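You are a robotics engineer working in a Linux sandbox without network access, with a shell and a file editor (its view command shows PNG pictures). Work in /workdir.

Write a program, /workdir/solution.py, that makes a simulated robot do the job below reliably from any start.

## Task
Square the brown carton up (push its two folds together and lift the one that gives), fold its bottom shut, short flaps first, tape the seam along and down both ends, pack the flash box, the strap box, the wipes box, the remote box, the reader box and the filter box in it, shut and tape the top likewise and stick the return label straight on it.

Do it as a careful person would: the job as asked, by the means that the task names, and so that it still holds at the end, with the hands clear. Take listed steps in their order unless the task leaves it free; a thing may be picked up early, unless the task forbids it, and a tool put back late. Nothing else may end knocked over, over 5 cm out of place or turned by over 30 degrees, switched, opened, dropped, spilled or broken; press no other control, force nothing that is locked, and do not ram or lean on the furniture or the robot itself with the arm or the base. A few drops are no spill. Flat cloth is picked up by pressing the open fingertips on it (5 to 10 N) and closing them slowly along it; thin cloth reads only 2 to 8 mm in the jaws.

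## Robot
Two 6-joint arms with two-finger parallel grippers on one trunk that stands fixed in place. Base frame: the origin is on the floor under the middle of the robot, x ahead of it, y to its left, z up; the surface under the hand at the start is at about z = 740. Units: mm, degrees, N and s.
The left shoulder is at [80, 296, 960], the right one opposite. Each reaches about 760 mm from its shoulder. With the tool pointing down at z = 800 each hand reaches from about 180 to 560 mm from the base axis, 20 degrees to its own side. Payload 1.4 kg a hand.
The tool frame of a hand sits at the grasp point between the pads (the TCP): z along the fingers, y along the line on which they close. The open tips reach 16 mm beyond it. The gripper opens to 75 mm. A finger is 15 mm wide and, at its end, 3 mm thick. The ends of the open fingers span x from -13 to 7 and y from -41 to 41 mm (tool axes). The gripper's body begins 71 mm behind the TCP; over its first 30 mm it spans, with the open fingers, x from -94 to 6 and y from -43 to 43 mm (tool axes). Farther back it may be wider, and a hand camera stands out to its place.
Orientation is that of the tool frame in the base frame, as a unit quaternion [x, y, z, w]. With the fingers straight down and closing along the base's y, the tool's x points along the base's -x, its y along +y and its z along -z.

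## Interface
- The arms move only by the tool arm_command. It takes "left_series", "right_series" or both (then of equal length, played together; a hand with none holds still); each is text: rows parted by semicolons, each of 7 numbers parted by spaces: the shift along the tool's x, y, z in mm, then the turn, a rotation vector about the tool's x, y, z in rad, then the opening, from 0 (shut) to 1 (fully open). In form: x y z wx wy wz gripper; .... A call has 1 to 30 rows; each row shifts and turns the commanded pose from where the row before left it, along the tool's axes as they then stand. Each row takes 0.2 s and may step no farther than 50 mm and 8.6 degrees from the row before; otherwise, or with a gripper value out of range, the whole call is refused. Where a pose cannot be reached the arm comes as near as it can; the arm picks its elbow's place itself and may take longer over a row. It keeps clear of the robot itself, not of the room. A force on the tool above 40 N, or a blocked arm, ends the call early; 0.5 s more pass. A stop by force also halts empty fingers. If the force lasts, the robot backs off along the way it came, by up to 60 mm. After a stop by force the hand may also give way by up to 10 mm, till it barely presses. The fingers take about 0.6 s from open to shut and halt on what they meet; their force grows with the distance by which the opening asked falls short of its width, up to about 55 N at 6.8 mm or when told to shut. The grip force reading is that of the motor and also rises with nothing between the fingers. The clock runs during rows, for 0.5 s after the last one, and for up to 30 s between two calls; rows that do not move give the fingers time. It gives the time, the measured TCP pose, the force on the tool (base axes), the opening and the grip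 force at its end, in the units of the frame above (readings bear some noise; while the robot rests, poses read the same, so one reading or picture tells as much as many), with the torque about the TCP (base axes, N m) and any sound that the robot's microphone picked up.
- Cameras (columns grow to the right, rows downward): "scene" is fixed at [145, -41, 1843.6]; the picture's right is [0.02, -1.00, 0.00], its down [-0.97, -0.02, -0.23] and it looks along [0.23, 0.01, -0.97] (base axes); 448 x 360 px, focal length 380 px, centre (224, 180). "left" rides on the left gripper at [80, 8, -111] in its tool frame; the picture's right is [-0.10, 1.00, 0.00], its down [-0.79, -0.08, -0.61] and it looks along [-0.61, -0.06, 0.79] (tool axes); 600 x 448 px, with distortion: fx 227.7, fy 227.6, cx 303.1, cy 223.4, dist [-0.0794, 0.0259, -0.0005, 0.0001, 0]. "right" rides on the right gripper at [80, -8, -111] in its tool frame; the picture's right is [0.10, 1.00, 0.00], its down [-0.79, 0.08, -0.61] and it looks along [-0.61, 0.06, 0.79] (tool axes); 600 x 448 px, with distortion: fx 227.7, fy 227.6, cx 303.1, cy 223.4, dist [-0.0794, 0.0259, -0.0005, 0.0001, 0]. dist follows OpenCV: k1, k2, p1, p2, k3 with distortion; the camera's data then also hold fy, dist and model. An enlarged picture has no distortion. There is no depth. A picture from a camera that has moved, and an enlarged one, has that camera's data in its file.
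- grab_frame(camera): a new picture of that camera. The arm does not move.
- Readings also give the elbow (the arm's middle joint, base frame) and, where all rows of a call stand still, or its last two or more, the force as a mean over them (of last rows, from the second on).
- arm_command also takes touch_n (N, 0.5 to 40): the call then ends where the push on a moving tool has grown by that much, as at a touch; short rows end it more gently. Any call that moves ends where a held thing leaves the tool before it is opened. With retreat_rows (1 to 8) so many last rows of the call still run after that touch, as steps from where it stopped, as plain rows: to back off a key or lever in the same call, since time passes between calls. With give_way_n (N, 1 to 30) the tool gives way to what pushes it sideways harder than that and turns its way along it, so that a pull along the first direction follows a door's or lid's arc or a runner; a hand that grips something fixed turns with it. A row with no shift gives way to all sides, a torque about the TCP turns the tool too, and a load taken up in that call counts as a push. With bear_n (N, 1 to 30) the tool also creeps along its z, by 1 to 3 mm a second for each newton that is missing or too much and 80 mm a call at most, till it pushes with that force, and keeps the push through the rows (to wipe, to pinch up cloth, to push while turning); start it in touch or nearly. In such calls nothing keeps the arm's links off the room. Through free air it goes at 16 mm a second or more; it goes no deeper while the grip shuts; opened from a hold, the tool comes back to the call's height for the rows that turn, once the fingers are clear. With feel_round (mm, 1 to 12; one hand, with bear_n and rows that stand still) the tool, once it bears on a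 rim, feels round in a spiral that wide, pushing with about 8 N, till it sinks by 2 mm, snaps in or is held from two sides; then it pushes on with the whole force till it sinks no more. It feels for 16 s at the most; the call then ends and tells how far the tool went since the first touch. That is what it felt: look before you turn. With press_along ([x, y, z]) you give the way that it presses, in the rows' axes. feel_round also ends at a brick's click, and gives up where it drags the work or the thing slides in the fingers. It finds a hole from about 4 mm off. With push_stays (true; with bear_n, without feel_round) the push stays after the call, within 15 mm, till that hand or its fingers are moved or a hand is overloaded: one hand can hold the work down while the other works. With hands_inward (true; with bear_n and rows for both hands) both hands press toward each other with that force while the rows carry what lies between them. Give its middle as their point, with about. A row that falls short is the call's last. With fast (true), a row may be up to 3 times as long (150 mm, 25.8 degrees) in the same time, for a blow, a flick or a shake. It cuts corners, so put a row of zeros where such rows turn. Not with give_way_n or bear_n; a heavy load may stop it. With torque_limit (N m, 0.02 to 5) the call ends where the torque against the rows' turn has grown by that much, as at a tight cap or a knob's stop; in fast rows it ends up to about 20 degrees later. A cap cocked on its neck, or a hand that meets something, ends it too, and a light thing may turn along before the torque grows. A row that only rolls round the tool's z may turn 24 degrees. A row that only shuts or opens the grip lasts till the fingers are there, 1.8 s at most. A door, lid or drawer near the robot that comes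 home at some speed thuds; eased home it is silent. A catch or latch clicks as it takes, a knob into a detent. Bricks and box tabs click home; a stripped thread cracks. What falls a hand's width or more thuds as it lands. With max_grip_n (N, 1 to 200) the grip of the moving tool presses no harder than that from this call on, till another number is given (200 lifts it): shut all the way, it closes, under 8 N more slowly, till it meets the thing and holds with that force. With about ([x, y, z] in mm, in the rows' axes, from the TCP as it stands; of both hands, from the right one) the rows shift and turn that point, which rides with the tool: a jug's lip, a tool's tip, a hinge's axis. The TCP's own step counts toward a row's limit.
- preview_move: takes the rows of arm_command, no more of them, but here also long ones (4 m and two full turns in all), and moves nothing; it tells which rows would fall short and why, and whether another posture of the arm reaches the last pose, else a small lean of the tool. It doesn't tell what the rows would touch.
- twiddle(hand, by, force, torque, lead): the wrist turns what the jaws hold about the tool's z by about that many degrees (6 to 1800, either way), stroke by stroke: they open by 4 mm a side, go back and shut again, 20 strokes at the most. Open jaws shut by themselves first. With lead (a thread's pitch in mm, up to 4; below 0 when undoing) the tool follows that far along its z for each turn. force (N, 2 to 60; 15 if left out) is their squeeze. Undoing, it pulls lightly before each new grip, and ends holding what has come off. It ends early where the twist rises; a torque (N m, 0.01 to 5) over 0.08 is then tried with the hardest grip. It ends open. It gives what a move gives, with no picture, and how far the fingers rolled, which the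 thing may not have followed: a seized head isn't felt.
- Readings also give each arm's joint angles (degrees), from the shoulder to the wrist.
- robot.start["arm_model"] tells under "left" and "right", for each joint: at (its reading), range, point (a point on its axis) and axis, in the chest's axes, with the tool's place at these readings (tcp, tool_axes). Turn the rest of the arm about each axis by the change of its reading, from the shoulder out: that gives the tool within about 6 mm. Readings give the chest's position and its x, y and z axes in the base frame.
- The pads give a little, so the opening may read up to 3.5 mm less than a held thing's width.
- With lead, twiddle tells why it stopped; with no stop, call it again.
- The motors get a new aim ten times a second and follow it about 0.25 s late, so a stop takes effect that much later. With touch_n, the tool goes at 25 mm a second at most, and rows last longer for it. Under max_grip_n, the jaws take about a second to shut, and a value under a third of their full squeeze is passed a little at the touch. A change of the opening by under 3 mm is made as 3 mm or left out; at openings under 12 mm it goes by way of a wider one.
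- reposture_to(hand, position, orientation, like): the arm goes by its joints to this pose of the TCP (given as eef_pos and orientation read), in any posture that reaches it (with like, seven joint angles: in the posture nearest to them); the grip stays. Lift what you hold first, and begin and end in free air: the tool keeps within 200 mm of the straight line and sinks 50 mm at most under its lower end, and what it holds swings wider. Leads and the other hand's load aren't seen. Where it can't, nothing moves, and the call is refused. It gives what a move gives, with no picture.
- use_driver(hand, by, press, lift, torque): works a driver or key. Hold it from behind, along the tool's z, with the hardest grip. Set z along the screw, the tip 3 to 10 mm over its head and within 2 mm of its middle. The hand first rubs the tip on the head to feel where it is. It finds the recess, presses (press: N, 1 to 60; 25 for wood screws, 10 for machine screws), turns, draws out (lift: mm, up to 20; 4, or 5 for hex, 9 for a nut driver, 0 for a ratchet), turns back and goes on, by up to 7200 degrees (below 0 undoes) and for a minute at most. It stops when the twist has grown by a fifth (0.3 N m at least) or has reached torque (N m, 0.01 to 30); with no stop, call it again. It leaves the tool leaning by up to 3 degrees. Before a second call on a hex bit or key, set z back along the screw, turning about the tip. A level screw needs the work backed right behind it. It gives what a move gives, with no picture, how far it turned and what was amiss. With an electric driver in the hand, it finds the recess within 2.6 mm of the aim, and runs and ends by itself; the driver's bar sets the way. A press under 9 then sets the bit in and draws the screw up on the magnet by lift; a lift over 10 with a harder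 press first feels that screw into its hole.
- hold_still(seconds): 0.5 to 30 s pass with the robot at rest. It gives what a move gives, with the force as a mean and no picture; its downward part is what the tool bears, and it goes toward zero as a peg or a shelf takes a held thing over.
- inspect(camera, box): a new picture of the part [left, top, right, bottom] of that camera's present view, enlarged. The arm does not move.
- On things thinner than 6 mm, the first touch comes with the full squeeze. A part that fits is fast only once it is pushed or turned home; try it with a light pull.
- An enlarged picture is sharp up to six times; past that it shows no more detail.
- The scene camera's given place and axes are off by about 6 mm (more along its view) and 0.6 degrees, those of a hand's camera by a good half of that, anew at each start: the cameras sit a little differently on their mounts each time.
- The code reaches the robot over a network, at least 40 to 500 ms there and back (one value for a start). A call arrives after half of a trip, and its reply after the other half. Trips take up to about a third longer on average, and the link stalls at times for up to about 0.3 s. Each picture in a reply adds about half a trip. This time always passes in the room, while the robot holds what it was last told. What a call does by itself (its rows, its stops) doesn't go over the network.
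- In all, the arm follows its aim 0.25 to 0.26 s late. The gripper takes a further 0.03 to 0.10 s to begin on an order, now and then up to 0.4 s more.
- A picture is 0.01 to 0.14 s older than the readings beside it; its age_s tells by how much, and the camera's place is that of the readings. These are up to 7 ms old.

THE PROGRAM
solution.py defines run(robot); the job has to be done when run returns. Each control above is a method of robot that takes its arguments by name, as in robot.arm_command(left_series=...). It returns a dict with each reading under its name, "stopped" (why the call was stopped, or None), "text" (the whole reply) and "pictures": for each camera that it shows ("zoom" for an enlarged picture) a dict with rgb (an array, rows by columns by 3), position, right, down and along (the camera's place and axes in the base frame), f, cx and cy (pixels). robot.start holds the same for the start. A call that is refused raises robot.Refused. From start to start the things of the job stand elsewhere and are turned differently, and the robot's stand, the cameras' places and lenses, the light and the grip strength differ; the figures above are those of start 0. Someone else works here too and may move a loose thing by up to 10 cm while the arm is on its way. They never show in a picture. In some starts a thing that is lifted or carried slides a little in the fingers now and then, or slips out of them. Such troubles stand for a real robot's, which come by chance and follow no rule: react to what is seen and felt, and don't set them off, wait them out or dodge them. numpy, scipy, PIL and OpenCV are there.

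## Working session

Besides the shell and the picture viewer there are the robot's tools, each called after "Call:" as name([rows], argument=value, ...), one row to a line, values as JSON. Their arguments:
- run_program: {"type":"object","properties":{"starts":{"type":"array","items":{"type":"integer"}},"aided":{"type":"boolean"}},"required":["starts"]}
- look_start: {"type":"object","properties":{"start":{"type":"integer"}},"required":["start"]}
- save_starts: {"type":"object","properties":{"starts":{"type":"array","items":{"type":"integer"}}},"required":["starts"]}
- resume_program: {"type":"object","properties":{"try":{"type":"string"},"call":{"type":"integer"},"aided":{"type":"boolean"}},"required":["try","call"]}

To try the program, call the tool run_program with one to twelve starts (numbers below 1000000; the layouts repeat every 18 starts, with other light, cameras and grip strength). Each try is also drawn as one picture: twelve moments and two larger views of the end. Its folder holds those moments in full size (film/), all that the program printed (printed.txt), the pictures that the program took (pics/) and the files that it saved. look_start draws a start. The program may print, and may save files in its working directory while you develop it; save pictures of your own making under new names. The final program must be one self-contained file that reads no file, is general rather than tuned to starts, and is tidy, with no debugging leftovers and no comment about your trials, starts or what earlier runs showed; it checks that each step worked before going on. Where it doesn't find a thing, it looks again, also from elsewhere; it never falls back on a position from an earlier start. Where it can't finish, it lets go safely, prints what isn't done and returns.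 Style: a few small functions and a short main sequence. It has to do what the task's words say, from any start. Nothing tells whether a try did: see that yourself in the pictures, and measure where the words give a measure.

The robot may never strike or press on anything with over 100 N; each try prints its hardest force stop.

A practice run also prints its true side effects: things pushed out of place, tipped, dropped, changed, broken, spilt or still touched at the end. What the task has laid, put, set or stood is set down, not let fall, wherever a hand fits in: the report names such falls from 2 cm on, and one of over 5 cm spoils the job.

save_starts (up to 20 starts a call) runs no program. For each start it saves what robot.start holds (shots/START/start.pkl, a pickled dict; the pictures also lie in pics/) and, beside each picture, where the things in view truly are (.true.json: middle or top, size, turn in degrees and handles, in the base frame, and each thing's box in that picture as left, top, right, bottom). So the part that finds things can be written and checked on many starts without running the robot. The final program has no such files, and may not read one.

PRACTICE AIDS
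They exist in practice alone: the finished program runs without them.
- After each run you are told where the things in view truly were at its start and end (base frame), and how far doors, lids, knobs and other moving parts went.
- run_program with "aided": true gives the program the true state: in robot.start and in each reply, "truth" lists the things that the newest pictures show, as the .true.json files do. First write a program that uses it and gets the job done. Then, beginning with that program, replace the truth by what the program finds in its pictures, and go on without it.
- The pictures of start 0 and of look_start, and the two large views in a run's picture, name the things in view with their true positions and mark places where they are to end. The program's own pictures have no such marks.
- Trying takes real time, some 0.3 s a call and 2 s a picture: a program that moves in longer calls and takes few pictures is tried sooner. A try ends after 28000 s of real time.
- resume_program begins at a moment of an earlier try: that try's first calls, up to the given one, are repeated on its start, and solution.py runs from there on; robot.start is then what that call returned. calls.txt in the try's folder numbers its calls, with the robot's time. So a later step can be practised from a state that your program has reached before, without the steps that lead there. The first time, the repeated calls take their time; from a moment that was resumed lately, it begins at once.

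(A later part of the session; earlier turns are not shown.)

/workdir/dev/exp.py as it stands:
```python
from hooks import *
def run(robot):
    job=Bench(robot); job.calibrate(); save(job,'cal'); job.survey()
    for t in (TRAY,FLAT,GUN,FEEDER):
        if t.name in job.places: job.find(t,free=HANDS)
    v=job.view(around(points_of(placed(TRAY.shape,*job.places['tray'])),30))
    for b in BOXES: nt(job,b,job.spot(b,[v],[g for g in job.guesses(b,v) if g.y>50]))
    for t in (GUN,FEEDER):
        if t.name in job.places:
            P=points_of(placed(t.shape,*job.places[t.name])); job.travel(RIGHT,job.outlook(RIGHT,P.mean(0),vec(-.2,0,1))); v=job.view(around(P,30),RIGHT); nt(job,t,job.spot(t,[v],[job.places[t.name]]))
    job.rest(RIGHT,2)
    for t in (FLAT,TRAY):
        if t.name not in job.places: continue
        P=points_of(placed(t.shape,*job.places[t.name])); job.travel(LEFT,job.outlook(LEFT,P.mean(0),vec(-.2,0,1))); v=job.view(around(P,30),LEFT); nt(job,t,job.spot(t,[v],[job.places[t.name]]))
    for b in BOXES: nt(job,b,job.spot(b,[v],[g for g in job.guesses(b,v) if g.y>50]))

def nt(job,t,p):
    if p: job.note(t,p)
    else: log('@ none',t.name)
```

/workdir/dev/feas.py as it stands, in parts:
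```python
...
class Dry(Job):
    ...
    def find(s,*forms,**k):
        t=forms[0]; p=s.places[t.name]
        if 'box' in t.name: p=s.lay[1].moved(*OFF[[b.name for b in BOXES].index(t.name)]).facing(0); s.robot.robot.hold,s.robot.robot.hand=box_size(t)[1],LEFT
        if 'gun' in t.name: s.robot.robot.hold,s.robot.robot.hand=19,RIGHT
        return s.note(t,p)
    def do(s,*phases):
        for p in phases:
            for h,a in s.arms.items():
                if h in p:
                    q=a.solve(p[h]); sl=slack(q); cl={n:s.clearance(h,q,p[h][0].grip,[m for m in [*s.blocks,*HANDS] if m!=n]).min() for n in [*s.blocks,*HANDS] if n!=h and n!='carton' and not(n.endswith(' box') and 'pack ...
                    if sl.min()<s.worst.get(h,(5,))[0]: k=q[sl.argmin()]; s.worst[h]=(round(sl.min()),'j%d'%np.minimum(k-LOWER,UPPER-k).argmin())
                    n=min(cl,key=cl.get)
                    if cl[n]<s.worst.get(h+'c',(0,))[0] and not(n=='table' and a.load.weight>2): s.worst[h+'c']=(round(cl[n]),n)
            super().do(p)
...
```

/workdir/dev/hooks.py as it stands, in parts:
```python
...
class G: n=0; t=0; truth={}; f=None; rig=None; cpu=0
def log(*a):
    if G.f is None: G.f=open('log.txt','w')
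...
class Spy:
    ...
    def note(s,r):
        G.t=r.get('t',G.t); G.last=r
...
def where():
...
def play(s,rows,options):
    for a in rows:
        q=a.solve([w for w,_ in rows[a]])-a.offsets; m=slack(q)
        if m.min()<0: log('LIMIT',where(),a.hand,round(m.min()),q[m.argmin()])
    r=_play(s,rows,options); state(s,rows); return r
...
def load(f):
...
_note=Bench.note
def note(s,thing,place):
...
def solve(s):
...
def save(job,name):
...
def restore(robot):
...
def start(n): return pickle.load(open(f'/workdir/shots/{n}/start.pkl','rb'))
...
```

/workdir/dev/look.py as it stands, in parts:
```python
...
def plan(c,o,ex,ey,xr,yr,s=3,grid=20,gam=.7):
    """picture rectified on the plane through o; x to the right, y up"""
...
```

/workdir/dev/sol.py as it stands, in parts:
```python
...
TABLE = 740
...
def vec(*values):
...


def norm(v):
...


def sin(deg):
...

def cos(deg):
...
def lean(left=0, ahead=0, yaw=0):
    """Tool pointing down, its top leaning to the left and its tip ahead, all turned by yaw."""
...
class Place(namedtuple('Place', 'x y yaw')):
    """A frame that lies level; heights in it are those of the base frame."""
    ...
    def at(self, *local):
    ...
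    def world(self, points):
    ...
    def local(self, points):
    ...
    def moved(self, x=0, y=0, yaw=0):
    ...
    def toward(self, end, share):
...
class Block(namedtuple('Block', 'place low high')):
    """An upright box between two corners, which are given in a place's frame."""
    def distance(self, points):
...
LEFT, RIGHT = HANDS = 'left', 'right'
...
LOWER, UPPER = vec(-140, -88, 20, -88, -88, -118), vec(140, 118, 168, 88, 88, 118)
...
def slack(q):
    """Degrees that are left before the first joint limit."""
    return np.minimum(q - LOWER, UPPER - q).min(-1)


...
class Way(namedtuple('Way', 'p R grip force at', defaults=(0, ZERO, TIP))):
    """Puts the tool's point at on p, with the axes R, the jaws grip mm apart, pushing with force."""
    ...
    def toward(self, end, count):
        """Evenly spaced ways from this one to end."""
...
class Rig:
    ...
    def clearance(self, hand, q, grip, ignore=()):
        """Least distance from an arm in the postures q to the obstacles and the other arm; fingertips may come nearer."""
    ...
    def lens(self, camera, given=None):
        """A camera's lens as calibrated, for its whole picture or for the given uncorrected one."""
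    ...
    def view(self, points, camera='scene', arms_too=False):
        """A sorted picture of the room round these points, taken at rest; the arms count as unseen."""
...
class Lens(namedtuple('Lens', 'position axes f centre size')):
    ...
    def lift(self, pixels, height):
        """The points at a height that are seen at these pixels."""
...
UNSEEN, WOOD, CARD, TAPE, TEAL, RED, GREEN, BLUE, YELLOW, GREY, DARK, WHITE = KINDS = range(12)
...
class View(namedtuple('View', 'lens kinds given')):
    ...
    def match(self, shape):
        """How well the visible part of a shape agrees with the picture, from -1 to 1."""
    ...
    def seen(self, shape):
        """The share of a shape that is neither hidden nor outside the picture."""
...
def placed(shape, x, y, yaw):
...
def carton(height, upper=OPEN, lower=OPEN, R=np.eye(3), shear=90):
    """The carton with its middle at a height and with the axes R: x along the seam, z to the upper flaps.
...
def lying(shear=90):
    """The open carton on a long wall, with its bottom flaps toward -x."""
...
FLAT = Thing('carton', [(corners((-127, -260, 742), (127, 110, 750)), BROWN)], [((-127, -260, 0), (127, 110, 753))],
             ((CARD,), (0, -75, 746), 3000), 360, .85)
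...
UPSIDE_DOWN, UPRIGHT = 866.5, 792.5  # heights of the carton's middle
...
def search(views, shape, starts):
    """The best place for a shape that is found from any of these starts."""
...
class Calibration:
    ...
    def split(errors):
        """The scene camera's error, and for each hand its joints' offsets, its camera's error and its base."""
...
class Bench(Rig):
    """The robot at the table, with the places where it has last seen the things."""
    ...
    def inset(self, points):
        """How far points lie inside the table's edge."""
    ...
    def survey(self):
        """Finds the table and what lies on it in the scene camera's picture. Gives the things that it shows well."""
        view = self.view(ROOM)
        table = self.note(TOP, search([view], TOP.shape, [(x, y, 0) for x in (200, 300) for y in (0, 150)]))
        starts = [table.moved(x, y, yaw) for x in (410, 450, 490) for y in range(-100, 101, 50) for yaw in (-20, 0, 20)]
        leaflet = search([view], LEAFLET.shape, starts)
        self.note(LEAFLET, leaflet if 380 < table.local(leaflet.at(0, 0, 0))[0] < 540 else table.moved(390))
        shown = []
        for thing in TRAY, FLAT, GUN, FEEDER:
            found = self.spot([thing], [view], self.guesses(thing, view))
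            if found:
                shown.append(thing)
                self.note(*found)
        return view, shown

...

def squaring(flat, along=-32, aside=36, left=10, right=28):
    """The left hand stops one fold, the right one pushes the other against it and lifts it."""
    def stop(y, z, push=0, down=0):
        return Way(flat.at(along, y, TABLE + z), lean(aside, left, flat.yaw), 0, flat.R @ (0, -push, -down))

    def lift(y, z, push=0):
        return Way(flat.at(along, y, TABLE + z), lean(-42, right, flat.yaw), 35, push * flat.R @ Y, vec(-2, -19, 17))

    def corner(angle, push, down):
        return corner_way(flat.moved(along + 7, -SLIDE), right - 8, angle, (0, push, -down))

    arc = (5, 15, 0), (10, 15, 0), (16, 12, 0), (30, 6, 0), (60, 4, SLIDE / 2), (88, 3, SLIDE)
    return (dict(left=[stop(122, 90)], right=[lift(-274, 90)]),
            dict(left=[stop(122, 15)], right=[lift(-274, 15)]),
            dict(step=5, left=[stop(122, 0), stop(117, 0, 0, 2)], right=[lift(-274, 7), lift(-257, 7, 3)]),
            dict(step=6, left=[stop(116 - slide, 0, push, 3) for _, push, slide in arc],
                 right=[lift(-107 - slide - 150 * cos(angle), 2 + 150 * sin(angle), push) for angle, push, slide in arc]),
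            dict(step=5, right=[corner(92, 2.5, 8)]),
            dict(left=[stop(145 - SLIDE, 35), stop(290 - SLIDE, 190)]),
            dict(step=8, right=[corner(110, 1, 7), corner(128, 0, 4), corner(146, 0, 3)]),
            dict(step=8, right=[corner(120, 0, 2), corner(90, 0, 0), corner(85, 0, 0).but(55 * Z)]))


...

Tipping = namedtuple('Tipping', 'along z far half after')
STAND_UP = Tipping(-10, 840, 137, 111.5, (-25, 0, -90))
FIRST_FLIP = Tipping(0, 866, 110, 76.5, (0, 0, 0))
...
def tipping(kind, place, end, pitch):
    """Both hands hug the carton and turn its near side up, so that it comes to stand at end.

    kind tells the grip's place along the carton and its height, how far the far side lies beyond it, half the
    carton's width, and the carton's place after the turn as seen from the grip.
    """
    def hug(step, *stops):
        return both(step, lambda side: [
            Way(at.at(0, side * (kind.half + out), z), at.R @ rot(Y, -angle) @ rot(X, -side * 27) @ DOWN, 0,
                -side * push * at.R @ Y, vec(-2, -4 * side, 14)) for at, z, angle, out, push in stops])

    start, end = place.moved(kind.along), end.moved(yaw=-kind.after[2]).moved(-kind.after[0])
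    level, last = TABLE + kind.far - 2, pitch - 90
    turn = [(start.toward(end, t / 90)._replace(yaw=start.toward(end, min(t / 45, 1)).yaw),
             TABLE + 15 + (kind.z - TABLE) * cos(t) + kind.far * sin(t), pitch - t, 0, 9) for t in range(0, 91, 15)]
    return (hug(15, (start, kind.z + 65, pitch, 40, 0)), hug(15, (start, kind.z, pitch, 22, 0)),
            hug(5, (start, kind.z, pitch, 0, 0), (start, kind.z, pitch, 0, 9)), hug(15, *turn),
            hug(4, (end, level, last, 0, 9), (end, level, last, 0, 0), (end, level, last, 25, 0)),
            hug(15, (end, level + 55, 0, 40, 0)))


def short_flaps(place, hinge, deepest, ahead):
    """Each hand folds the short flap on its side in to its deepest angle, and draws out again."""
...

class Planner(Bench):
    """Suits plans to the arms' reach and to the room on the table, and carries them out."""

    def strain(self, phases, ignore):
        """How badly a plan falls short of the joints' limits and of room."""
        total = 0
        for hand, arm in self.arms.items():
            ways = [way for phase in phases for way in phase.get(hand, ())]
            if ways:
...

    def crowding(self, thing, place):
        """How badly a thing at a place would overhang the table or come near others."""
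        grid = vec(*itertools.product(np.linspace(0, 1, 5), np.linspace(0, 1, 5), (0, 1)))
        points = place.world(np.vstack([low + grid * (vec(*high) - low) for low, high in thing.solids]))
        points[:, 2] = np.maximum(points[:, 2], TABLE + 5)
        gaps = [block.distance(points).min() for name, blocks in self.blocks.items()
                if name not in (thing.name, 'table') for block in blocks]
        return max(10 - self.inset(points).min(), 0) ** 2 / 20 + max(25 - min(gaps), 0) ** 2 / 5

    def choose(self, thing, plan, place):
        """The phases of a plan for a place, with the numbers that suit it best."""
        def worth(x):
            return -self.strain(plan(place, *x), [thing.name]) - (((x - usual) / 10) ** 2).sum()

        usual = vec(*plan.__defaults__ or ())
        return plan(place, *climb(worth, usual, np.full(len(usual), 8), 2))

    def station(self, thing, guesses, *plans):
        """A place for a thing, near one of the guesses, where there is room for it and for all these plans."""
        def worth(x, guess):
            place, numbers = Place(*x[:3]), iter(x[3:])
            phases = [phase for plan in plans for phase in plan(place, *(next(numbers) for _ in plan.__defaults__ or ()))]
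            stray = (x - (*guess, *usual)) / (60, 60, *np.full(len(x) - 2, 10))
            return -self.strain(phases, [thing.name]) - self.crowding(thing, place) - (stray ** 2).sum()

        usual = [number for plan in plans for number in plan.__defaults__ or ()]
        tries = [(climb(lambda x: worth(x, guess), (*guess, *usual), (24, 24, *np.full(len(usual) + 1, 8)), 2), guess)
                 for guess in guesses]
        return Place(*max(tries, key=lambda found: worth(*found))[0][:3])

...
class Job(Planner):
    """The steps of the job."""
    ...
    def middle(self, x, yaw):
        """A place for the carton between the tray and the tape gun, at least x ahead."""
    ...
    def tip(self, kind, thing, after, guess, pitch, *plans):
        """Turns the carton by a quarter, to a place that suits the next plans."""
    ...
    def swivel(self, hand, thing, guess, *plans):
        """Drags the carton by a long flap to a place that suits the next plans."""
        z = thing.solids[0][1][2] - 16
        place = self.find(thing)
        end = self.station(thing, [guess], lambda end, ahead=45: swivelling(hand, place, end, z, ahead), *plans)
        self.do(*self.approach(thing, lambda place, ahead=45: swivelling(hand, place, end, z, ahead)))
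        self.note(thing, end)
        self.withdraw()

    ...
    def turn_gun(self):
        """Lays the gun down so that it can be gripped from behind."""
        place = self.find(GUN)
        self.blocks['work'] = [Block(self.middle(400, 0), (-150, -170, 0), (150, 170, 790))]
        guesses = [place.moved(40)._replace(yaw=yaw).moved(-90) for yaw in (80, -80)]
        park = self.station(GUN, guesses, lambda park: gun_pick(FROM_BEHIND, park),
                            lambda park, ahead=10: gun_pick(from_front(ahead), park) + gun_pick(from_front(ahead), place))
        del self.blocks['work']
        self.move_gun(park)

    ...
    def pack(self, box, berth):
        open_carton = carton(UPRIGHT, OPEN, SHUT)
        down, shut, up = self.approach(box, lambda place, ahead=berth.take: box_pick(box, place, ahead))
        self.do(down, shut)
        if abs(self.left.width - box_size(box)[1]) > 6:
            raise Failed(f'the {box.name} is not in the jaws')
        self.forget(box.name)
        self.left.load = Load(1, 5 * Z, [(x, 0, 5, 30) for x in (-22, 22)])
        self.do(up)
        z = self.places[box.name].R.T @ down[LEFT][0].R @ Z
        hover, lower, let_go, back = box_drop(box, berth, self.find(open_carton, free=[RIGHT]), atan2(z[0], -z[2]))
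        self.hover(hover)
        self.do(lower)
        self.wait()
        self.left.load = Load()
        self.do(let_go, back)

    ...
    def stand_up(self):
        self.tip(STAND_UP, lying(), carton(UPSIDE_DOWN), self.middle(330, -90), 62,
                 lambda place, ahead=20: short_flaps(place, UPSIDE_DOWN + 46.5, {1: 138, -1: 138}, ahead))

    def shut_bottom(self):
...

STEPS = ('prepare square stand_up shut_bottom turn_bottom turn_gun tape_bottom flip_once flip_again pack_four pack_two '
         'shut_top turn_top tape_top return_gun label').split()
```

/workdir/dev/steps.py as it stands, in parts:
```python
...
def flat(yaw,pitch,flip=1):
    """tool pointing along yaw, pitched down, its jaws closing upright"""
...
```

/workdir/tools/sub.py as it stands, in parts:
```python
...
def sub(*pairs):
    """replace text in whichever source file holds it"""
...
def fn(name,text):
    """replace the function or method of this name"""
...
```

```bash
cd /workdir/tools; python3 - <<'EOF'
from sub import *
fn('strain','''
    def strain(self, phases, thing):
        """By how much each way of a plan for a thing falls short of the joints' limits and of room."""
        lacks = []
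        for hand, arm in self.arms.items():
            ways = [way for phase in phases for way in phase.get(hand, ())]
            if ways:
                q = arm.solve(ways)
                lacks += [9 - slack(q - arm.offsets).ravel(),
                          .4 * (8 - self.clearance(hand, q, ways[0].grip, (thing.name, *HANDS)))]
        return np.maximum(np.concatenate(lacks), 0)
''')
fn('crowding','''
    def crowding(self, thing, place):
        """By how much a thing at a place would overhang the table or come too near others."""
        grid = vec(*itertools.product(np.linspace(0, 1, 5), np.linspace(0, 1, 5), (0, 1)))
        points = place.world(np.vstack([low + grid * (vec(*high) - low) for low, high in thing.solids]))
        points[:, 2] = np.maximum(points[:, 2], TABLE + 5)
        gaps = [min(block.distance(points).min() for block in blocks) for name, blocks in self.blocks.items()
                if name not in (thing.name, 'table')]
        return np.maximum(np.r_[.4 * (10 - self.inset(points).min()), .6 * (25 - vec(*gaps))], 0)
''')
fn('choose','''
    def choose(self, thing, plan, place):
        """The phases of a plan for a place, with the numbers that suit it best."""
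        usual = plan.__defaults__ or ()
        return plan(place, *ease(lambda x: self.strain(plan(place, *x), thing), usual, np.full(len(usual), 10))[1])
''')
fn('station','''
    def station(self, thing, guesses, *plans):
        """A place for a thing, near one of the guesses, where there is room for it and for all these plans."""
        def lacks(x):
            place, numbers = Place(*x[:3]), iter(x[3:])
            phases = [phase for plan in plans for phase in plan(place, *(next(numbers) for _ in plan.__defaults__ or ()))]
            return np.r_[self.strain(phases, thing), self.crowding(thing, place)]

        usual = [number for plan in plans for number in plan.__defaults__ or ()]
        starts = sorted(([*guess, *usual] for guess in guesses), key=lambda x: norm(lacks(x)))[:4]
        return Place(*min(ease(lacks, x, (60, 60, *np.full(len(x) - 2, 10))) for x in starts)[1][:3])
''')
sub(('class Planner(Bench):','''def ease(lacks, usual, spreads):
    """The cost and the numbers that leave the least lacks and stray little from the usual ones."""
    if not len(usual):
        return 0, []
    found = least_squares(lambda u: np.r_[lacks(usual + u * spreads), u], np.zeros(len(usual)), max_nfev=15, ftol=.01)
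    return found.cost, list(usual + found.x * spreads)


class Planner(Bench):'''),
('''    """Degrees that are left before the first joint limit."""
    return np.minimum(q - LOWER, UPPER - q).min(-1)''','''    """Degrees that are left to each joint's limits."""
    return np.minimum(q - LOWER, UPPER - q)'''),
("def squaring(flat, along=-32, aside=36, left=10, right=28):","def squaring(flat, along=-28, left_aside=36, left=10, right_aside=40, right=26):"),
("lean(aside, left, flat.yaw)","lean(left_aside, left, flat.yaw)"),
("        return Way(flat.at(along, y, TABLE + z), lean(-42, right, flat.yaw), 35, push * flat.R @ Y, vec(-2, -19, 17))",
"        return Way(flat.at(along, y, TABLE + z), lean(-right_aside, right, flat.yaw), 35, push * flat.R @ Y,\n                   vec(-2, -19, 17))"),
("    arc = (5, 15, 0)","    along = np.clip(along, -38, 30)\n    arc = (5, 15, 0)"),
("[(x, 0, 5, 30) for x in (-22, 22)]","[(x, 0, 0, 22) for x in (-28, 0, 28)]"),
("prepare square stand_up shut_bottom turn_bottom turn_gun tape_bottom","prepare turn_gun square stand_up shut_bottom turn_bottom tape_bottom"),
("""        self.blocks['work'] = [Block(self.middle(400, 0), (-150, -170, 0), (150, 170, 790))]
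        guesses = [place.moved(40)._replace(yaw=yaw).moved(-90) for yaw in (80, -80)]
""","""        self.blocks['work'] = [Block(self.middle(400, 0), (-150, -170, 0), (150, 170, 790)),
                               Block(self.places['carton'], (-90, -330, 0), (20, 0, 790))]
        guesses = [Place(place.x + x, place.y + y, yaw).moved(-90) for x in (-50, 0, 50) for y in (-140, -70, 0)
                   for yaw in (-100, -80, 70, 90)]
"""),
("        end = self.station(thing, [guess], lambda end, ahead=45","        roomy = thing._replace(solids=[*thing.solids, ((0, -30, 780), (165, 30, 900))]) if hand == LEFT else thing\n        end = self.station(roomy, [guess], lambda end, ahead=45"),
)
EOF
cd ../dev; sed -i 's/sl=slack(q);/sl=slack(q).min(-1);/; s/if cl\[n\]<s.worst.get(h+.c.,(0,))\[0\]/if cl[n]<s.worst.get(h+"c",(-2,))[0] and not(name=="label" and n in HANDS)/' feas.py; sed -i 's/m=slack(q)$/m=slack(q).min(-1)/' hooks.py; cat > ../tools/feas <<'EOF'
#!/bin/bash
cd /workdir/dev; (python3 feas.py 0 1 2 3 4 5 6 7 8 > /tmp/f1 &  python3 feas.py 9 10 11 12 13 14 15 16 17 > /tmp/f2; wait); cat /tmp/f1 /tmp/f2
EOF
chmod +x ../tools/feas; ../tools/feas
```

```text
0 t872 cpu16 turn_gun 306,-439,-100; stand_up 293,-4,-90; turn_bottom 446,-30,-22; flip_again 396,-20,-1; turn_top 446,-29,-22
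1 t874 cpu16 turn_gun 252,-458,70; stand_up 214,-8,-90 !l:0,j2 !l:-21,table !r:1,j3; turn_bottom 438,50,-22; flip_again 400,35,0; turn_top 438,49,-22
2 t882 cpu16 turn_gun 251,-327,-80; stand_up 305,-3,-90; turn_bottom 448,-8,-22; flip_again 400,-8,0; turn_top 448,-8,-22
3 t881 cpu17 turn_gun 436,-415,90; square 500,150,0 !l:-3,flash box; stand_up 398,48,-89; turn_bottom 451,56,-20; flip_again 432,57,-0; turn_top 452,61,-21
4 t875 cpu16 turn_gun 398,-361,-99; stand_up 391,-3,-90; turn_bottom 450,-4,-22; flip_again 426,11,0; turn_top 450,-4,-22
5 t871 cpu15 turn_gun 242,-314,-80; stand_up 207,-15,-90 !l:2,j3 !l:-19,table !r:1,j3; turn_bottom 450,-2,-22; flip_again 400,-2,0; turn_top 450,-2,-22; tape_top 450,-2,-22 !r:-16,leaflet
6 t878 cpu16 turn_gun 369,-593,70; stand_up 324,1,-90 !r:1,j2 !l:5,j3; turn_bottom 450,-32,-22; flip_again 392,-23,-1; turn_top 447,-31,-22
7 t878 cpu15 turn_gun 343,-458,69; stand_up 332,1,-90 !l:5,j2; turn_bottom 449,47,-21; flip_again 400,49,0; turn_top 450,49,-22
8 t878 cpu14 turn_gun 328,-500,70; stand_up 337,4,-90; turn_bottom 450,23,-22; flip_again 400,23,0; turn_top 450,23,-22
9 t879 cpu18 turn_gun 454,-372,-100; stand_up 426,3,-90 !l:-10,remote box; turn_bottom 494,-2,-21; flip_again 471,73,-2; turn_top 488,26,-14
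10 t881 cpu16 turn_gun 352,-185,-80; stand_up 305,9,-90 !l:-1,j2 !r:4,j3; turn_bottom 445,61,-20; flip_again 400,68,0; turn_top 448,68,-22
11 t877 cpu16 turn_gun 358,-209,-80; stand_up 396,7,-90; turn_bottom 452,67,-19; flip_again 434,69,-0; turn_top 453,75,-21
12 t874 cpu15 turn_gun 334,-549,70; stand_up 331,0,-90 !l:1,j2; turn_bottom 450,0,-22; flip_again 400,0,0; turn_top 450,0,-22
13 t877 cpu15 turn_gun 303,-495,70; stand_up 293,2,-90; turn_bottom 450,28,-22; flip_again 400,28,0; turn_top 450,28,-22
14 t884 cpu16 turn_gun 347,-300,-80; stand_up 401,0,-90; turn_bottom 457,1,-22; flip_again 436,23,-0; turn_top 456,2,-21
15 t880 cpu15 turn_gun 203,-469,63 !r:-5,label feeder; stand_up 282,18,-89; turn_bottom 450,23,-22; flip_again 400,23,0; turn_top 450,23,-22
16 t878 cpu15 turn_gun 372,-554,70; stand_up 362,-1,-90; turn_bottom 450,-4,-22; flip_again 400,-4,0; turn_top 450,-4,-22
17 t880 cpu15 turn_gun 251,-458,63; stand_up 285,7,-90; turn_bottom 449,44,-22; flip_again 400,45,0; turn_top 450,45,-22
```

```bash
cd /workdir/tools; python3 - <<'EOF'
from sub import *
sub(("Tipping = namedtuple('Tipping', 'along z far half after')\n","Tipping = namedtuple('Tipping', 'along z far half after angle', defaults=[90])\nCARRY = Tipping(0, 840, 100, 111.5, (0, 0, 0), 0)\n"),
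("level, last = TABLE + kind.far - 2, pitch - 90","level, last = TABLE + kind.far - 2, pitch - kind.angle"),
("""    turn = [(start.toward(end, t / 90)._replace(yaw=start.toward(end, min(t / 45, 1)).yaw),
             TABLE + 15 + (kind.z - TABLE) * cos(t) + kind.far * sin(t), pitch - t, 0, 9) for t in range(0, 91, 15)]
""","""    turn = [(start.toward(end, u)._replace(yaw=start.toward(end, min(2 * u, 1)).yaw),
             TABLE + 15 + (kind.z - TABLE) * cos(t) + kind.far * sin(t), pitch - t, 0, 9)
            for u, t in np.linspace((0, 0), (1, kind.angle), 7)]
"""),
("(165, 30, 900)","(180, 30, 900)"),
("""        self.tip(STAND_UP, lying(), carton(UPSIDE_DOWN), self.middle(330, -90), 62,
                 lambda place, ahead=20: short_flaps(place, UPSIDE_DOWN + 46.5, {1: 138, -1: 138}, ahead))
""","""        place = self.find(lying())
        if ease(lambda x: self.strain(tipping(STAND_UP, place, self.middle(330, -90), *x)[:3], lying()), [64], 5)[0] > 2:
            self.tip(CARRY, lying(), lying(), self.middle(400, 0), 25,
                     lambda place, pitch=64: tipping(STAND_UP, place, place.moved(yaw=-90), pitch)[:3])
        self.tip(STAND_UP, lying(), carton(UPSIDE_DOWN), self.middle(330, -90), 62,
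                 lambda place, ahead=20: short_flaps(place, UPSIDE_DOWN + 46.5, {1: 138, -1: 138}, ahead))
"""),
("""        starts = [table.moved(x, y, yaw)""","""        wood = view.lens.lift(np.argwhere(view.kinds.T == WOOD), TABLE)
        wood = table.local(wood[(self.inset(wood) > 0) & (wood[:, 0] < table.x + 250)])
        self.blocks['table'][0] = Block(table, (0, np.percentile(wood[:, 1], .3), 0), (820, 620, TABLE))
        starts = [table.moved(x, y, yaw)"""),
)
EOF
cd ../dev; cat >> hooks.py <<'EOF'
def truth_line():
    T={k:v for k,v in G.truth.items() if v['n']>G.n-4}
    s=' '.join(''.join(w[0] for w in k.split()[2:])+'=%.0f'%v['now'] for k,v in sorted(T.items()) if 'now' in v)
    c=T.get('brown carton'); i=T.get('brown carton inside')
    return s+(f" front{vec(*c['centre'])} {c['yaw']} tilt {c['tilt']}" if c else '')+(f" in{vec(*i['top'])}" if i else '')
def note2(s,thing,place):
    if thing.name!='carton' or thing is FLAT: return note(s,thing,place)
    log(f'@{G.n} {where()} carton',vec(*place),truth_line() if 'find' in where() else ''); return _note(s,thing,place)
Bench.note=note2
_spot=Bench.spot
def spot(s,forms,views,starts):
    r=_spot(s,forms,views,starts)
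    if starts and not r:
        p=search(views,forms[0].shape,starts); sh=placed(forms[0].shape,*p); log(f'?{G.n} {where()} {forms[0].name} rejected',vec(*p),[(round(v.seen(sh),2),round(v.match(sh),2)) for v in views])
    return r
Bench.spot=spot
EOF
cat > exp.py <<'EOF'
from hooks import *
import json
def run(robot):
    cfg=json.load(open('/workdir/dev/cfg.json'))
    if robot.start['t']>0: job,name=restore(robot); steps=STEPS[STEPS.index(name)+1:]
    else: job=Job(robot); steps=STEPS
    for name in steps:
        getattr(job,name)(); save(job,name)
        if name==cfg['until']: break
EOF
echo '{"until":"tape_bottom"}' > cfg.json; python3 feas.py 1 5 6 7 10 9
```

```text
1 t905 cpu18 turn_gun 252,-458,70; stand_up 321,32,-89; turn_bottom 430,81,-11; flip_again 400,35,0; turn_top 430,60,-21
5 t905 cpu16 turn_gun 242,-314,-80; stand_up 323,-2,-90; turn_bottom 450,-2,-22; flip_again 400,-2,0; turn_top 450,-2,-22; tape_top 450,-2,-22 !r:-16,leaflet
6 t911 cpu17 turn_gun 369,-593,70; stand_up 347,-4,-90; turn_bottom 450,-32,-22; flip_again 392,-23,-1; turn_top 447,-31,-22
7 t885 cpu15 turn_gun 343,-458,69; stand_up 332,1,-90 !l:5,j2; turn_bottom 449,47,-21; flip_again 400,49,0; turn_top 450,49,-22
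10 t906 cpu18 turn_gun 352,-185,-80; stand_up 335,7,-90; turn_bottom 445,61,-20; flip_again 400,68,0; turn_top 448,68,-22
9 t878 cpu18 turn_gun 454,-372,-100; stand_up 426,3,-90 !l:-10,remote box; turn_bottom 494,-2,-21; flip_again 471,73,-2; turn_top 488,26,-14
```

```bash
cd /workdir/tools; python3 - <<'EOF'
from sub import *
sub(("((0, -30, 780), (180, 30, 900))","((0, -30, 0), (170, 30, 900))"))
EOF
```

```text
(no output)
```

Call:
run_program(starts=[0,1,9,11], aided=true)

```text
start 0: the program ran to its end; ended at 246 s after 152 calls; force stops 1, the hardest at 40 N; side effects: rt carton right is still touched; rt carton back is still touched; rt carton left is still touched; picture: runs/093_start0/film.png
truly, at the start (base frame, mm): brown carton middle [400.0, 5.0, 742.0], turned -90.0 degrees; flash box middle [530.0, 314.0, 764.0], turned -90.0 degrees; brown carton inside top [355.0, 5.0, 818.0], turned -90.0 degrees; strap box middle [530.0, 224.0, 760.0], turned -90.0 degrees; wipes box middle [325.0, 314.0, 758.0], turned -90.0 degrees; remote box middle [317.0, 224.0, 757.0], turned -90.0 degrees; reader box middle [420.0, 224.0, 755.0], turned -90.0 degrees; filter box middle [425.0, 314.0, 754.0], turned -90.0 degrees; return label middle [474.0, -510.0, 815.0], turned -90.0 degrees; brown carton front bottom flap middle [311.0, 5.0, 742.0], turned to 0.0 degrees (shut 90.0, open 0.0); brown carton left bottom flap middle [315.0, 40.0, 748.0], turned to 0.0 degrees (shut 90.0, open 0.0); brown carton back bottom flap middle [311.0, -145.0, 751.0], turned to 0.0 degrees (shut 90.0, open 0.0); brown carton left wall middle [400.0, 40.0, 748.0], turned to 2.0 degrees (shut 90.0, open 0.0); brown carton back wall middle [400.0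, -145.0, 751.0], turned to 178.0 degrees (shut 90.0, open 0.0); loan tray middle [425.0, 270.0, 746.0], turned -90.0 degrees; brown carton front top flap middle [489.0, 5.0, 742.0], turned to 0.0 degrees (shut 90.0, open 0.0)
truly, at the end (base frame, mm): brown carton middle [408.0, -21.0, 743.0], turned -92.0 degrees; flash box middle [530.0, 314.0, 764.0], turned -90.0 degrees; brown carton inside top [364.0, -19.0, 820.0], turned -92.0 degrees; strap box middle [530.0, 224.0, 760.0], turned -90.0 degrees; wipes box middle [325.0, 314.0, 758.0], turned -90.0 degrees; remote box middle [317.0, 224.0, 757.0], turned -90.0 degrees; reader box middle [420.0, 224.0, 755.0], turned -90.0 degrees; filter box middle [425.0, 314.0, 754.0], turned -90.0 degrees; return label middle [474.0, -510.0, 815.0], turned -90.0 degrees; brown carton left wall middle [412.0, 75.0, 818.0], turned to 78.0 degrees (shut 90.0, open 0.0); brown carton left bottom flap middle [328.0, 78.0, 819.0], turned to 0.0 degrees (shut 90.0, open 0.0); brown carton right wall middle [404.0, -148.0, 818.0], turned to 78.0 degrees (shut 90.0, open 0.0); brown carton right bottom flap middle [319.0, -145.0, 818.0], turned to -0.0 degrees (shut 90.0, open 0.0); brown carton back wall middle [408.0, -52.0, 893.0], turned to 102.0 degrees (shut 90.0, open 0.0); brown carton back bottom flap middle [319.0, -49.0, 894.0], turned to 0.0 degrees (shut 90.0, open 0.0); brown carton front bottom flap middle [319.0, -18.0, 743.0], turned to 0.1 degrees (shut 90.0, open 0.0)
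truly, parts that move: brown carton front bottom flap turns from 90 (shut) to 0 (open) degrees: 0 at the start, 0 to 0.1 on the way, 0.1 at the end; brown carton left bottom flap turns from 90 (shut) to 0 (open) degrees: 0 at the start, 0 to 0 on the way, 0 at the end; brown carton back bottom flap turns from 90 (shut) to 0 (open) degrees: 0 at the start, 0 to 0 on the way, 0 at the end; brown carton left wall turns from 90 (shut) to 0 (open) degrees: 2 at the start, 2 to 78 on the way, 78 at the end; brown carton back wall turns from 90 (shut) to 0 (open) degrees: 178 at the start, 102 to 178 on the way, 102 at the end; brown carton front top flap turns from 90 (shut) to 0 (open) degrees: 0 at the start, 0 to 0 on the way, 0 at the end; brown carton left top flap turns from 90 (shut) to 0 (open) degrees: 0 at the start, 0 to 0 on the way, 0 at the end; brown carton back top flap turns from 90 (shut) to 0 (open) degrees: 0 at the start, 0 to 0 on the way, 0 at the end

start 1: the program ran to its end; ended at 279 s after 160 calls; force stops 0; side effects: none; picture: runs/093_start1/film.png
truly, at the start (base frame, mm): brown carton middle [300.0, 104.0, 742.0], turned -57.0 degrees; flash box middle [505.0, 409.0, 764.0], turned -94.0 degrees; brown carton inside top [263.0, 79.0, 818.0], turned -57.0 degrees; strap box middle [498.0, 320.0, 760.0], turned -94.0 degrees; wipes box middle [301.0, 425.0, 758.0], turned -94.0 degrees; remote box middle [286.0, 336.0, 757.0], turned -94.0 degrees; reader box middle [388.0, 328.0, 755.0], turned -94.0 degrees; filter box middle [400.0, 417.0, 754.0], turned -94.0 degrees; return label middle [478.0, -452.0, 815.0], turned -93.0 degrees; brown carton back bottom flap middle [308.0, -71.0, 751.0], turned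 to 0.0 degrees (shut 90.0, open 0.0); brown carton front bottom flap middle [226.0, 55.0, 742.0], turned to 0.0 degrees (shut 90.0, open 0.0); brown carton back wall middle [382.0, -22.0, 751.0], turned to 178.0 degrees (shut 90.0, open 0.0); loan tray middle [397.0, 374.0, 746.0], turned -94.0 degrees; brown carton left bottom flap middle [210.0, 87.0, 748.0], turned to 0.0 degrees (shut 90.0, open 0.0); brown carton left wall middle [281.0, 133.0, 748.0], turned to 2.0 degrees (shut 90.0, open 0.0); brown carton left top flap middle [352.0, 179.0, 748.0], turned to 0.0 degrees (shut 90.0, open 0.0)
truly, at the end (base frame, mm): brown carton middle [300.0, 106.0, 742.0], turned -58.0 degrees; flash box middle [505.0, 409.0, 764.0], turned -94.0 degrees; brown carton inside top [263.0, 82.0, 818.0], turned -58.0 degrees; strap box middle [498.0, 320.0, 760.0], turned -94.0 degrees; wipes box middle [301.0, 425.0, 758.0], turned -94.0 degrees; remote box middle [286.0, 336.0, 757.0], turned -94.0 degrees; reader box middle [388.0, 328.0, 755.0], turned -94.0 degrees; filter box middle [400.0, 417.0, 754.0], turned -94.0 degrees; return label middle [478.0, -452.0, 815.0], turned -93.0 degrees; brown carton right wall middle [399.0, -51.0, 744.0], turned to 2.0 degrees (shut 90.0, open 0.0); brown carton back wall middle [380.0, -21.0, 751.0], turned to 178.0 degrees (shut 90.0, open 0.0); brown carton right bottom flap middle [327.0, -96.0, 744.0], turned to -0.0 degrees (shut 90.0, open 0.0); brown carton right top flap middle [471.0, -6.0, 744.0], turned to -0.0 degrees (shut 90.0, open 0.0); brown carton back bottom flap middle [305.0, -68.0, 751.0], turned to 0.0 degrees (shut 90.0, open 0.0); brown carton back top flap middle [455.0, 26.0, 751.0], turned to 0.0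 degrees (shut 90.0, open 0.0); carton leaflet middle [731.0, 43.0, 873.0], turned -101.0 degrees
truly, parts that move: brown carton back bottom flap turns from 90 (shut) to 0 (open) degrees: 0 at the start, 0 to 0 on the way, 0 at the end; brown carton front bottom flap turns from 90 (shut) to 0 (open) degrees: 0 at the start, 0 to 0 on the way, 0 at the end; brown carton back wall turns from 90 (shut) to 0 (open) degrees: 178 at the start, 178 to 178 on the way, 178 at the end; brown carton left bottom flap turns from 90 (shut) to 0 (open) degrees: 0 at the start, 0 to 0 on the way, 0 at the end; brown carton left wall turns from 90 (shut) to 0 (open) degrees: 2 at the start, 2 to 2 on the way, 2 at the end; brown carton left top flap turns from 90 (shut) to 0 (open) degrees: 0 at the start, 0 to 0 on the way, 0 at the end; brown carton back top flap turns from 90 (shut) to 0 (open) degrees: 0 at the start, 0 to 0 on the way, 0 at the end; brown carton front top flap turns from 90 (shut) to 0 (open) degrees: 0 at the start, 0 to 0 on the way, 0 at the end

start 9: the program ran to its end; ended at 355 s after 194 calls; force stops 0; side effects: none; picture: runs/093_start9/film.png
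truly, at the start (base frame, mm): brown carton middle [542.0, 69.0, 742.0], turned -105.0 degrees; flash box middle [675.0, 360.0, 764.0], turned -88.0 degrees; brown carton inside top [499.0, 81.0, 818.0], turned -105.0 degrees; strap box middle [678.0, 270.0, 760.0], turned -88.0 degrees; wipes box middle [470.0, 352.0, 758.0], turned -88.0 degrees; remote box middle [465.0, 262.0, 757.0], turned -88.0 degrees; reader box middle [568.0, 266.0, 755.0], turned -88.0 degrees; filter box middle [570.0, 356.0, 754.0], turned -88.0 degrees; return label middle [607.0, -470.0, 815.0], turned -84.0 degrees; brown carton back bottom flap middle [418.0, -53.0, 751.0], turned to 0.0 degrees (shut 90.0, open 0.0); brown carton right bottom flap middle [412.0, -87.0, 744.0], turned to -0.0 degrees (shut 90.0, open 0.0); brown carton back wall middle [503.0, -76.0, 751.0], turned to 178.0 degrees (shut 90.0, open 0.0); brown carton front bottom flap middle [457.0, 92.0, 742.0], turned to 0.0 degrees (shut 90.0, open 0.0); brown carton left bottom flap middle [469.0, 125.0, 748.0], turned to 0.0 degrees (shut 90.0, open 0.0); brown carton back top flap middle [589.0, -99.0, 751.0], turned to 0.0 degrees (shut 90.0, open 0.0); brown carton left wall middle [551.0, 103.0, 748.0], turned to 2.0 degrees (shut 90.0, open 0.0)
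truly, at the end (base frame, mm): brown carton middle [360.0, -12.0, 866.0], turned -89.0 degrees; flash box middle [676.0, 361.0, 764.0], turned -89.0 degrees; brown carton inside top [437.0, -11.0, 911.0], turned -89.0 degrees; strap box middle [678.0, 272.0, 760.0], turned -89.0 degrees; wipes box middle [471.0, 357.0, 758.0], turned -89.0 degrees; remote box middle [465.0, 267.0, 757.0], turned -89.0 degrees; reader box middle [568.0, 269.0, 755.0], turned -89.0 degrees; filter box middle [571.0, 359.0, 754.0], turned -89.0 degrees; return label middle [607.0, -470.0, 815.0], turned -84.0 degrees; brown carton front bottom flap middle [360.0, -12.0, 955.0], turned to 0.1 degrees (shut 90.0, open 0.0); brown carton right bottom flap middle [438.0, -124.0, 951.0], turned to -0.0 degrees (shut 90.0, open 0.0); brown carton left bottom flap middle [436.0, 99.0, 951.0], turned to 1.2 degrees (shut 90.0, open 0.0); brown carton back bottom flap middle [514.0, -11.0, 955.0], turned to 0.0 degrees (shut 90.0, open 0.0); brown carton right wall middle [438.0, -124.0, 866.0], turned to 89.5 degrees (shut 90.0, open 0.0); brown carton left wall middle [436.0, 100.0, 866.0], turned to 89.5 degrees (shut 90.0, open 0.0); brown carton front top flap middle [360.0, -12.0, 778.0], turned to 0.6 degrees (shut 90.0, open 0.0)
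truly, parts that move: brown carton back bottom flap turns from 90 (shut) to 0 (open) degrees: 0 at the start, 0 to 0 on the way, 0 at the end; brown carton right bottom flap turns from 90 (shut) to 0 (open) degrees: -0 at the start, -0 to -0 on the way, -0 at the end; brown carton back wall turns from 90 (shut) to 0 (open) degrees: 178 at the start, 45 to 178 on the way, 90.5 at the end; brown carton front bottom flap turns from 90 (shut) to 0 (open) degrees: 0 at the start, 0 to 0.1 on the way, 0.1 at the end; brown carton left bottom flap turns from 90 (shut) to 0 (open) degrees: 0 at the start, 0 to 1.3 on the way, 1.2 at the end; brown carton back top flap turns from 90 (shut) to 0 (open) degrees: 0 at the start, 0 to 0 on the way, 0 at the end; brown carton left wall turns from 90 (shut) to 0 (open) degrees: 2 at the start, 2 to 90.1 on the way, 89.5 at the end; brown carton left top flap turns from 90 (shut) to 0 (open) degrees: 0 at the start, 0 to 0 on the way, -0 at the end

start 11: the program ran to its end; ended at 232 s after 153 calls; force stops 0; side effects: rt carton right is still touched; rt carton back is still touched; rt carton left is still touched; rt carton right bottom is still touched; picture: runs/093_start11/film.png
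truly, at the start (base frame, mm): brown carton middle [514.0, 215.0, 742.0], turned -68.0 degrees; flash box middle [635.0, 508.0, 764.0], turned -91.0 degrees; brown carton inside top [473.0, 198.0, 818.0], turned -68.0 degrees; strap box middle [634.0, 418.0, 760.0], turned -91.0 degrees; wipes box middle [430.0, 511.0, 758.0], turned -91.0 degrees; remote box middle [421.0, 422.0, 757.0], turned -91.0 degrees; reader box middle [524.0, 420.0, 755.0], turned -91.0 degrees; filter box middle [530.0, 510.0, 754.0], turned -91.0 degrees; return label middle [624.0, -329.0, 815.0], turned -89.0 degrees; brown carton back bottom flap middle [489.0, 42.0, 751.0], turned to 0.0 degrees (shut 90.0, open 0.0); brown carton front bottom flap middle [432.0, 181.0, 742.0], turned to 0.0 degrees (shut 90.0, open 0.0); brown carton right bottom flap middle [506.0, 11.0, 744.0], turned to -0.0 degrees (shut 90.0, open 0.0); brown carton left bottom flap middle [422.0, 215.0, 748.0], turned to 0.0 degrees (shut 90.0, open 0.0); red tape gun middle [514.0, -129.0, 769.0], turned 7.0 degrees; brown carton back wall middle [571.0, 76.0, 751.0], turned to 178.0 degrees (shut 90.0, open 0.0); brown carton left wall middle [501.0, 247.0, 748.0], turned to 2.0 degrees (shut 90.0, open 0.0)
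truly, at the end (base frame, mm): brown carton middle [523.0, 221.0, 789.0], turned -65.0 degrees; flash box middle [634.0, 511.0, 764.0], turned -91.0 degrees; brown carton inside top [470.0, 232.0, 859.0], turned -65.0 degrees; strap box middle [633.0, 421.0, 760.0], turned -91.0 degrees; wipes box middle [429.0, 513.0, 758.0], turned -91.0 degrees; remote box middle [420.0, 424.0, 757.0], turned -91.0 degrees; reader box middle [523.0, 423.0, 755.0], turned -91.0 degrees; filter box middle [529.0, 512.0, 754.0], turned -91.0 degrees; return label middle [624.0, -329.0, 815.0], turned -89.0 degrees; brown carton right bottom flap middle [518.0, 35.0, 872.0], turned to 2.0 degrees (shut 90.0, open 0.0); brown carton right wall middle [595.0, 70.0, 869.0], turned to 2.0 degrees (shut 90.0, open 0.0); brown carton back bottom flap middle [499.0, 64.0, 863.0], turned to -1.7 degrees (shut 90.0, open 0.0); brown carton back wall middle [580.0, 101.0, 860.0], turned to 178.0 degrees (shut 90.0, open 0.0); brown carton left wall middle [509.0, 252.0, 780.0], turned to 2.0 degrees (shut 90.0, open 0.0); brown carton left bottom flap middle [432.0, 216.0, 781.0], turned to 0.0 degrees (shut 90.0, open 0.0); brown carton front bottom flap middle [443.0, 183.0, 790.0], turned to 0.0 degrees (shut 90.0, open 0.0)
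truly, parts that move: brown carton back bottom flap turns from 90 (shut) to 0 (open) degrees: 0 at the start, -3.8 to 0 on the way, -1.7 at the end; brown carton front bottom flap turns from 90 (shut) to 0 (open) degrees: 0 at the start, 0 to 0 on the way, 0 at the end; brown carton right bottom flap turns from 90 (shut) to 0 (open) degrees: -0 at the start, -0 to 4 on the way, 2 at the end; brown carton left bottom flap turns from 90 (shut) to 0 (open) degrees: 0 at the start, 0 to 0 on the way, 0 at the end; brown carton back wall turns from 90 (shut) to 0 (open) degrees: 178 at the start, 178 to 178 on the way, 178 at the end; brown carton left wall turns from 90 (shut) to 0 (open) degrees: 2 at the start, 2 to 2 on the way, 2 at the end; brown carton left top flap turns from 90 (shut) to 0 (open) degrees: 0 at the start, 0 to 0 on the way, 0 at the end; brown carton back top flap turns from 90 (shut) to 0 (open) degrees: 0 at the start, 0 to 0 on the way, 0 at the end
```

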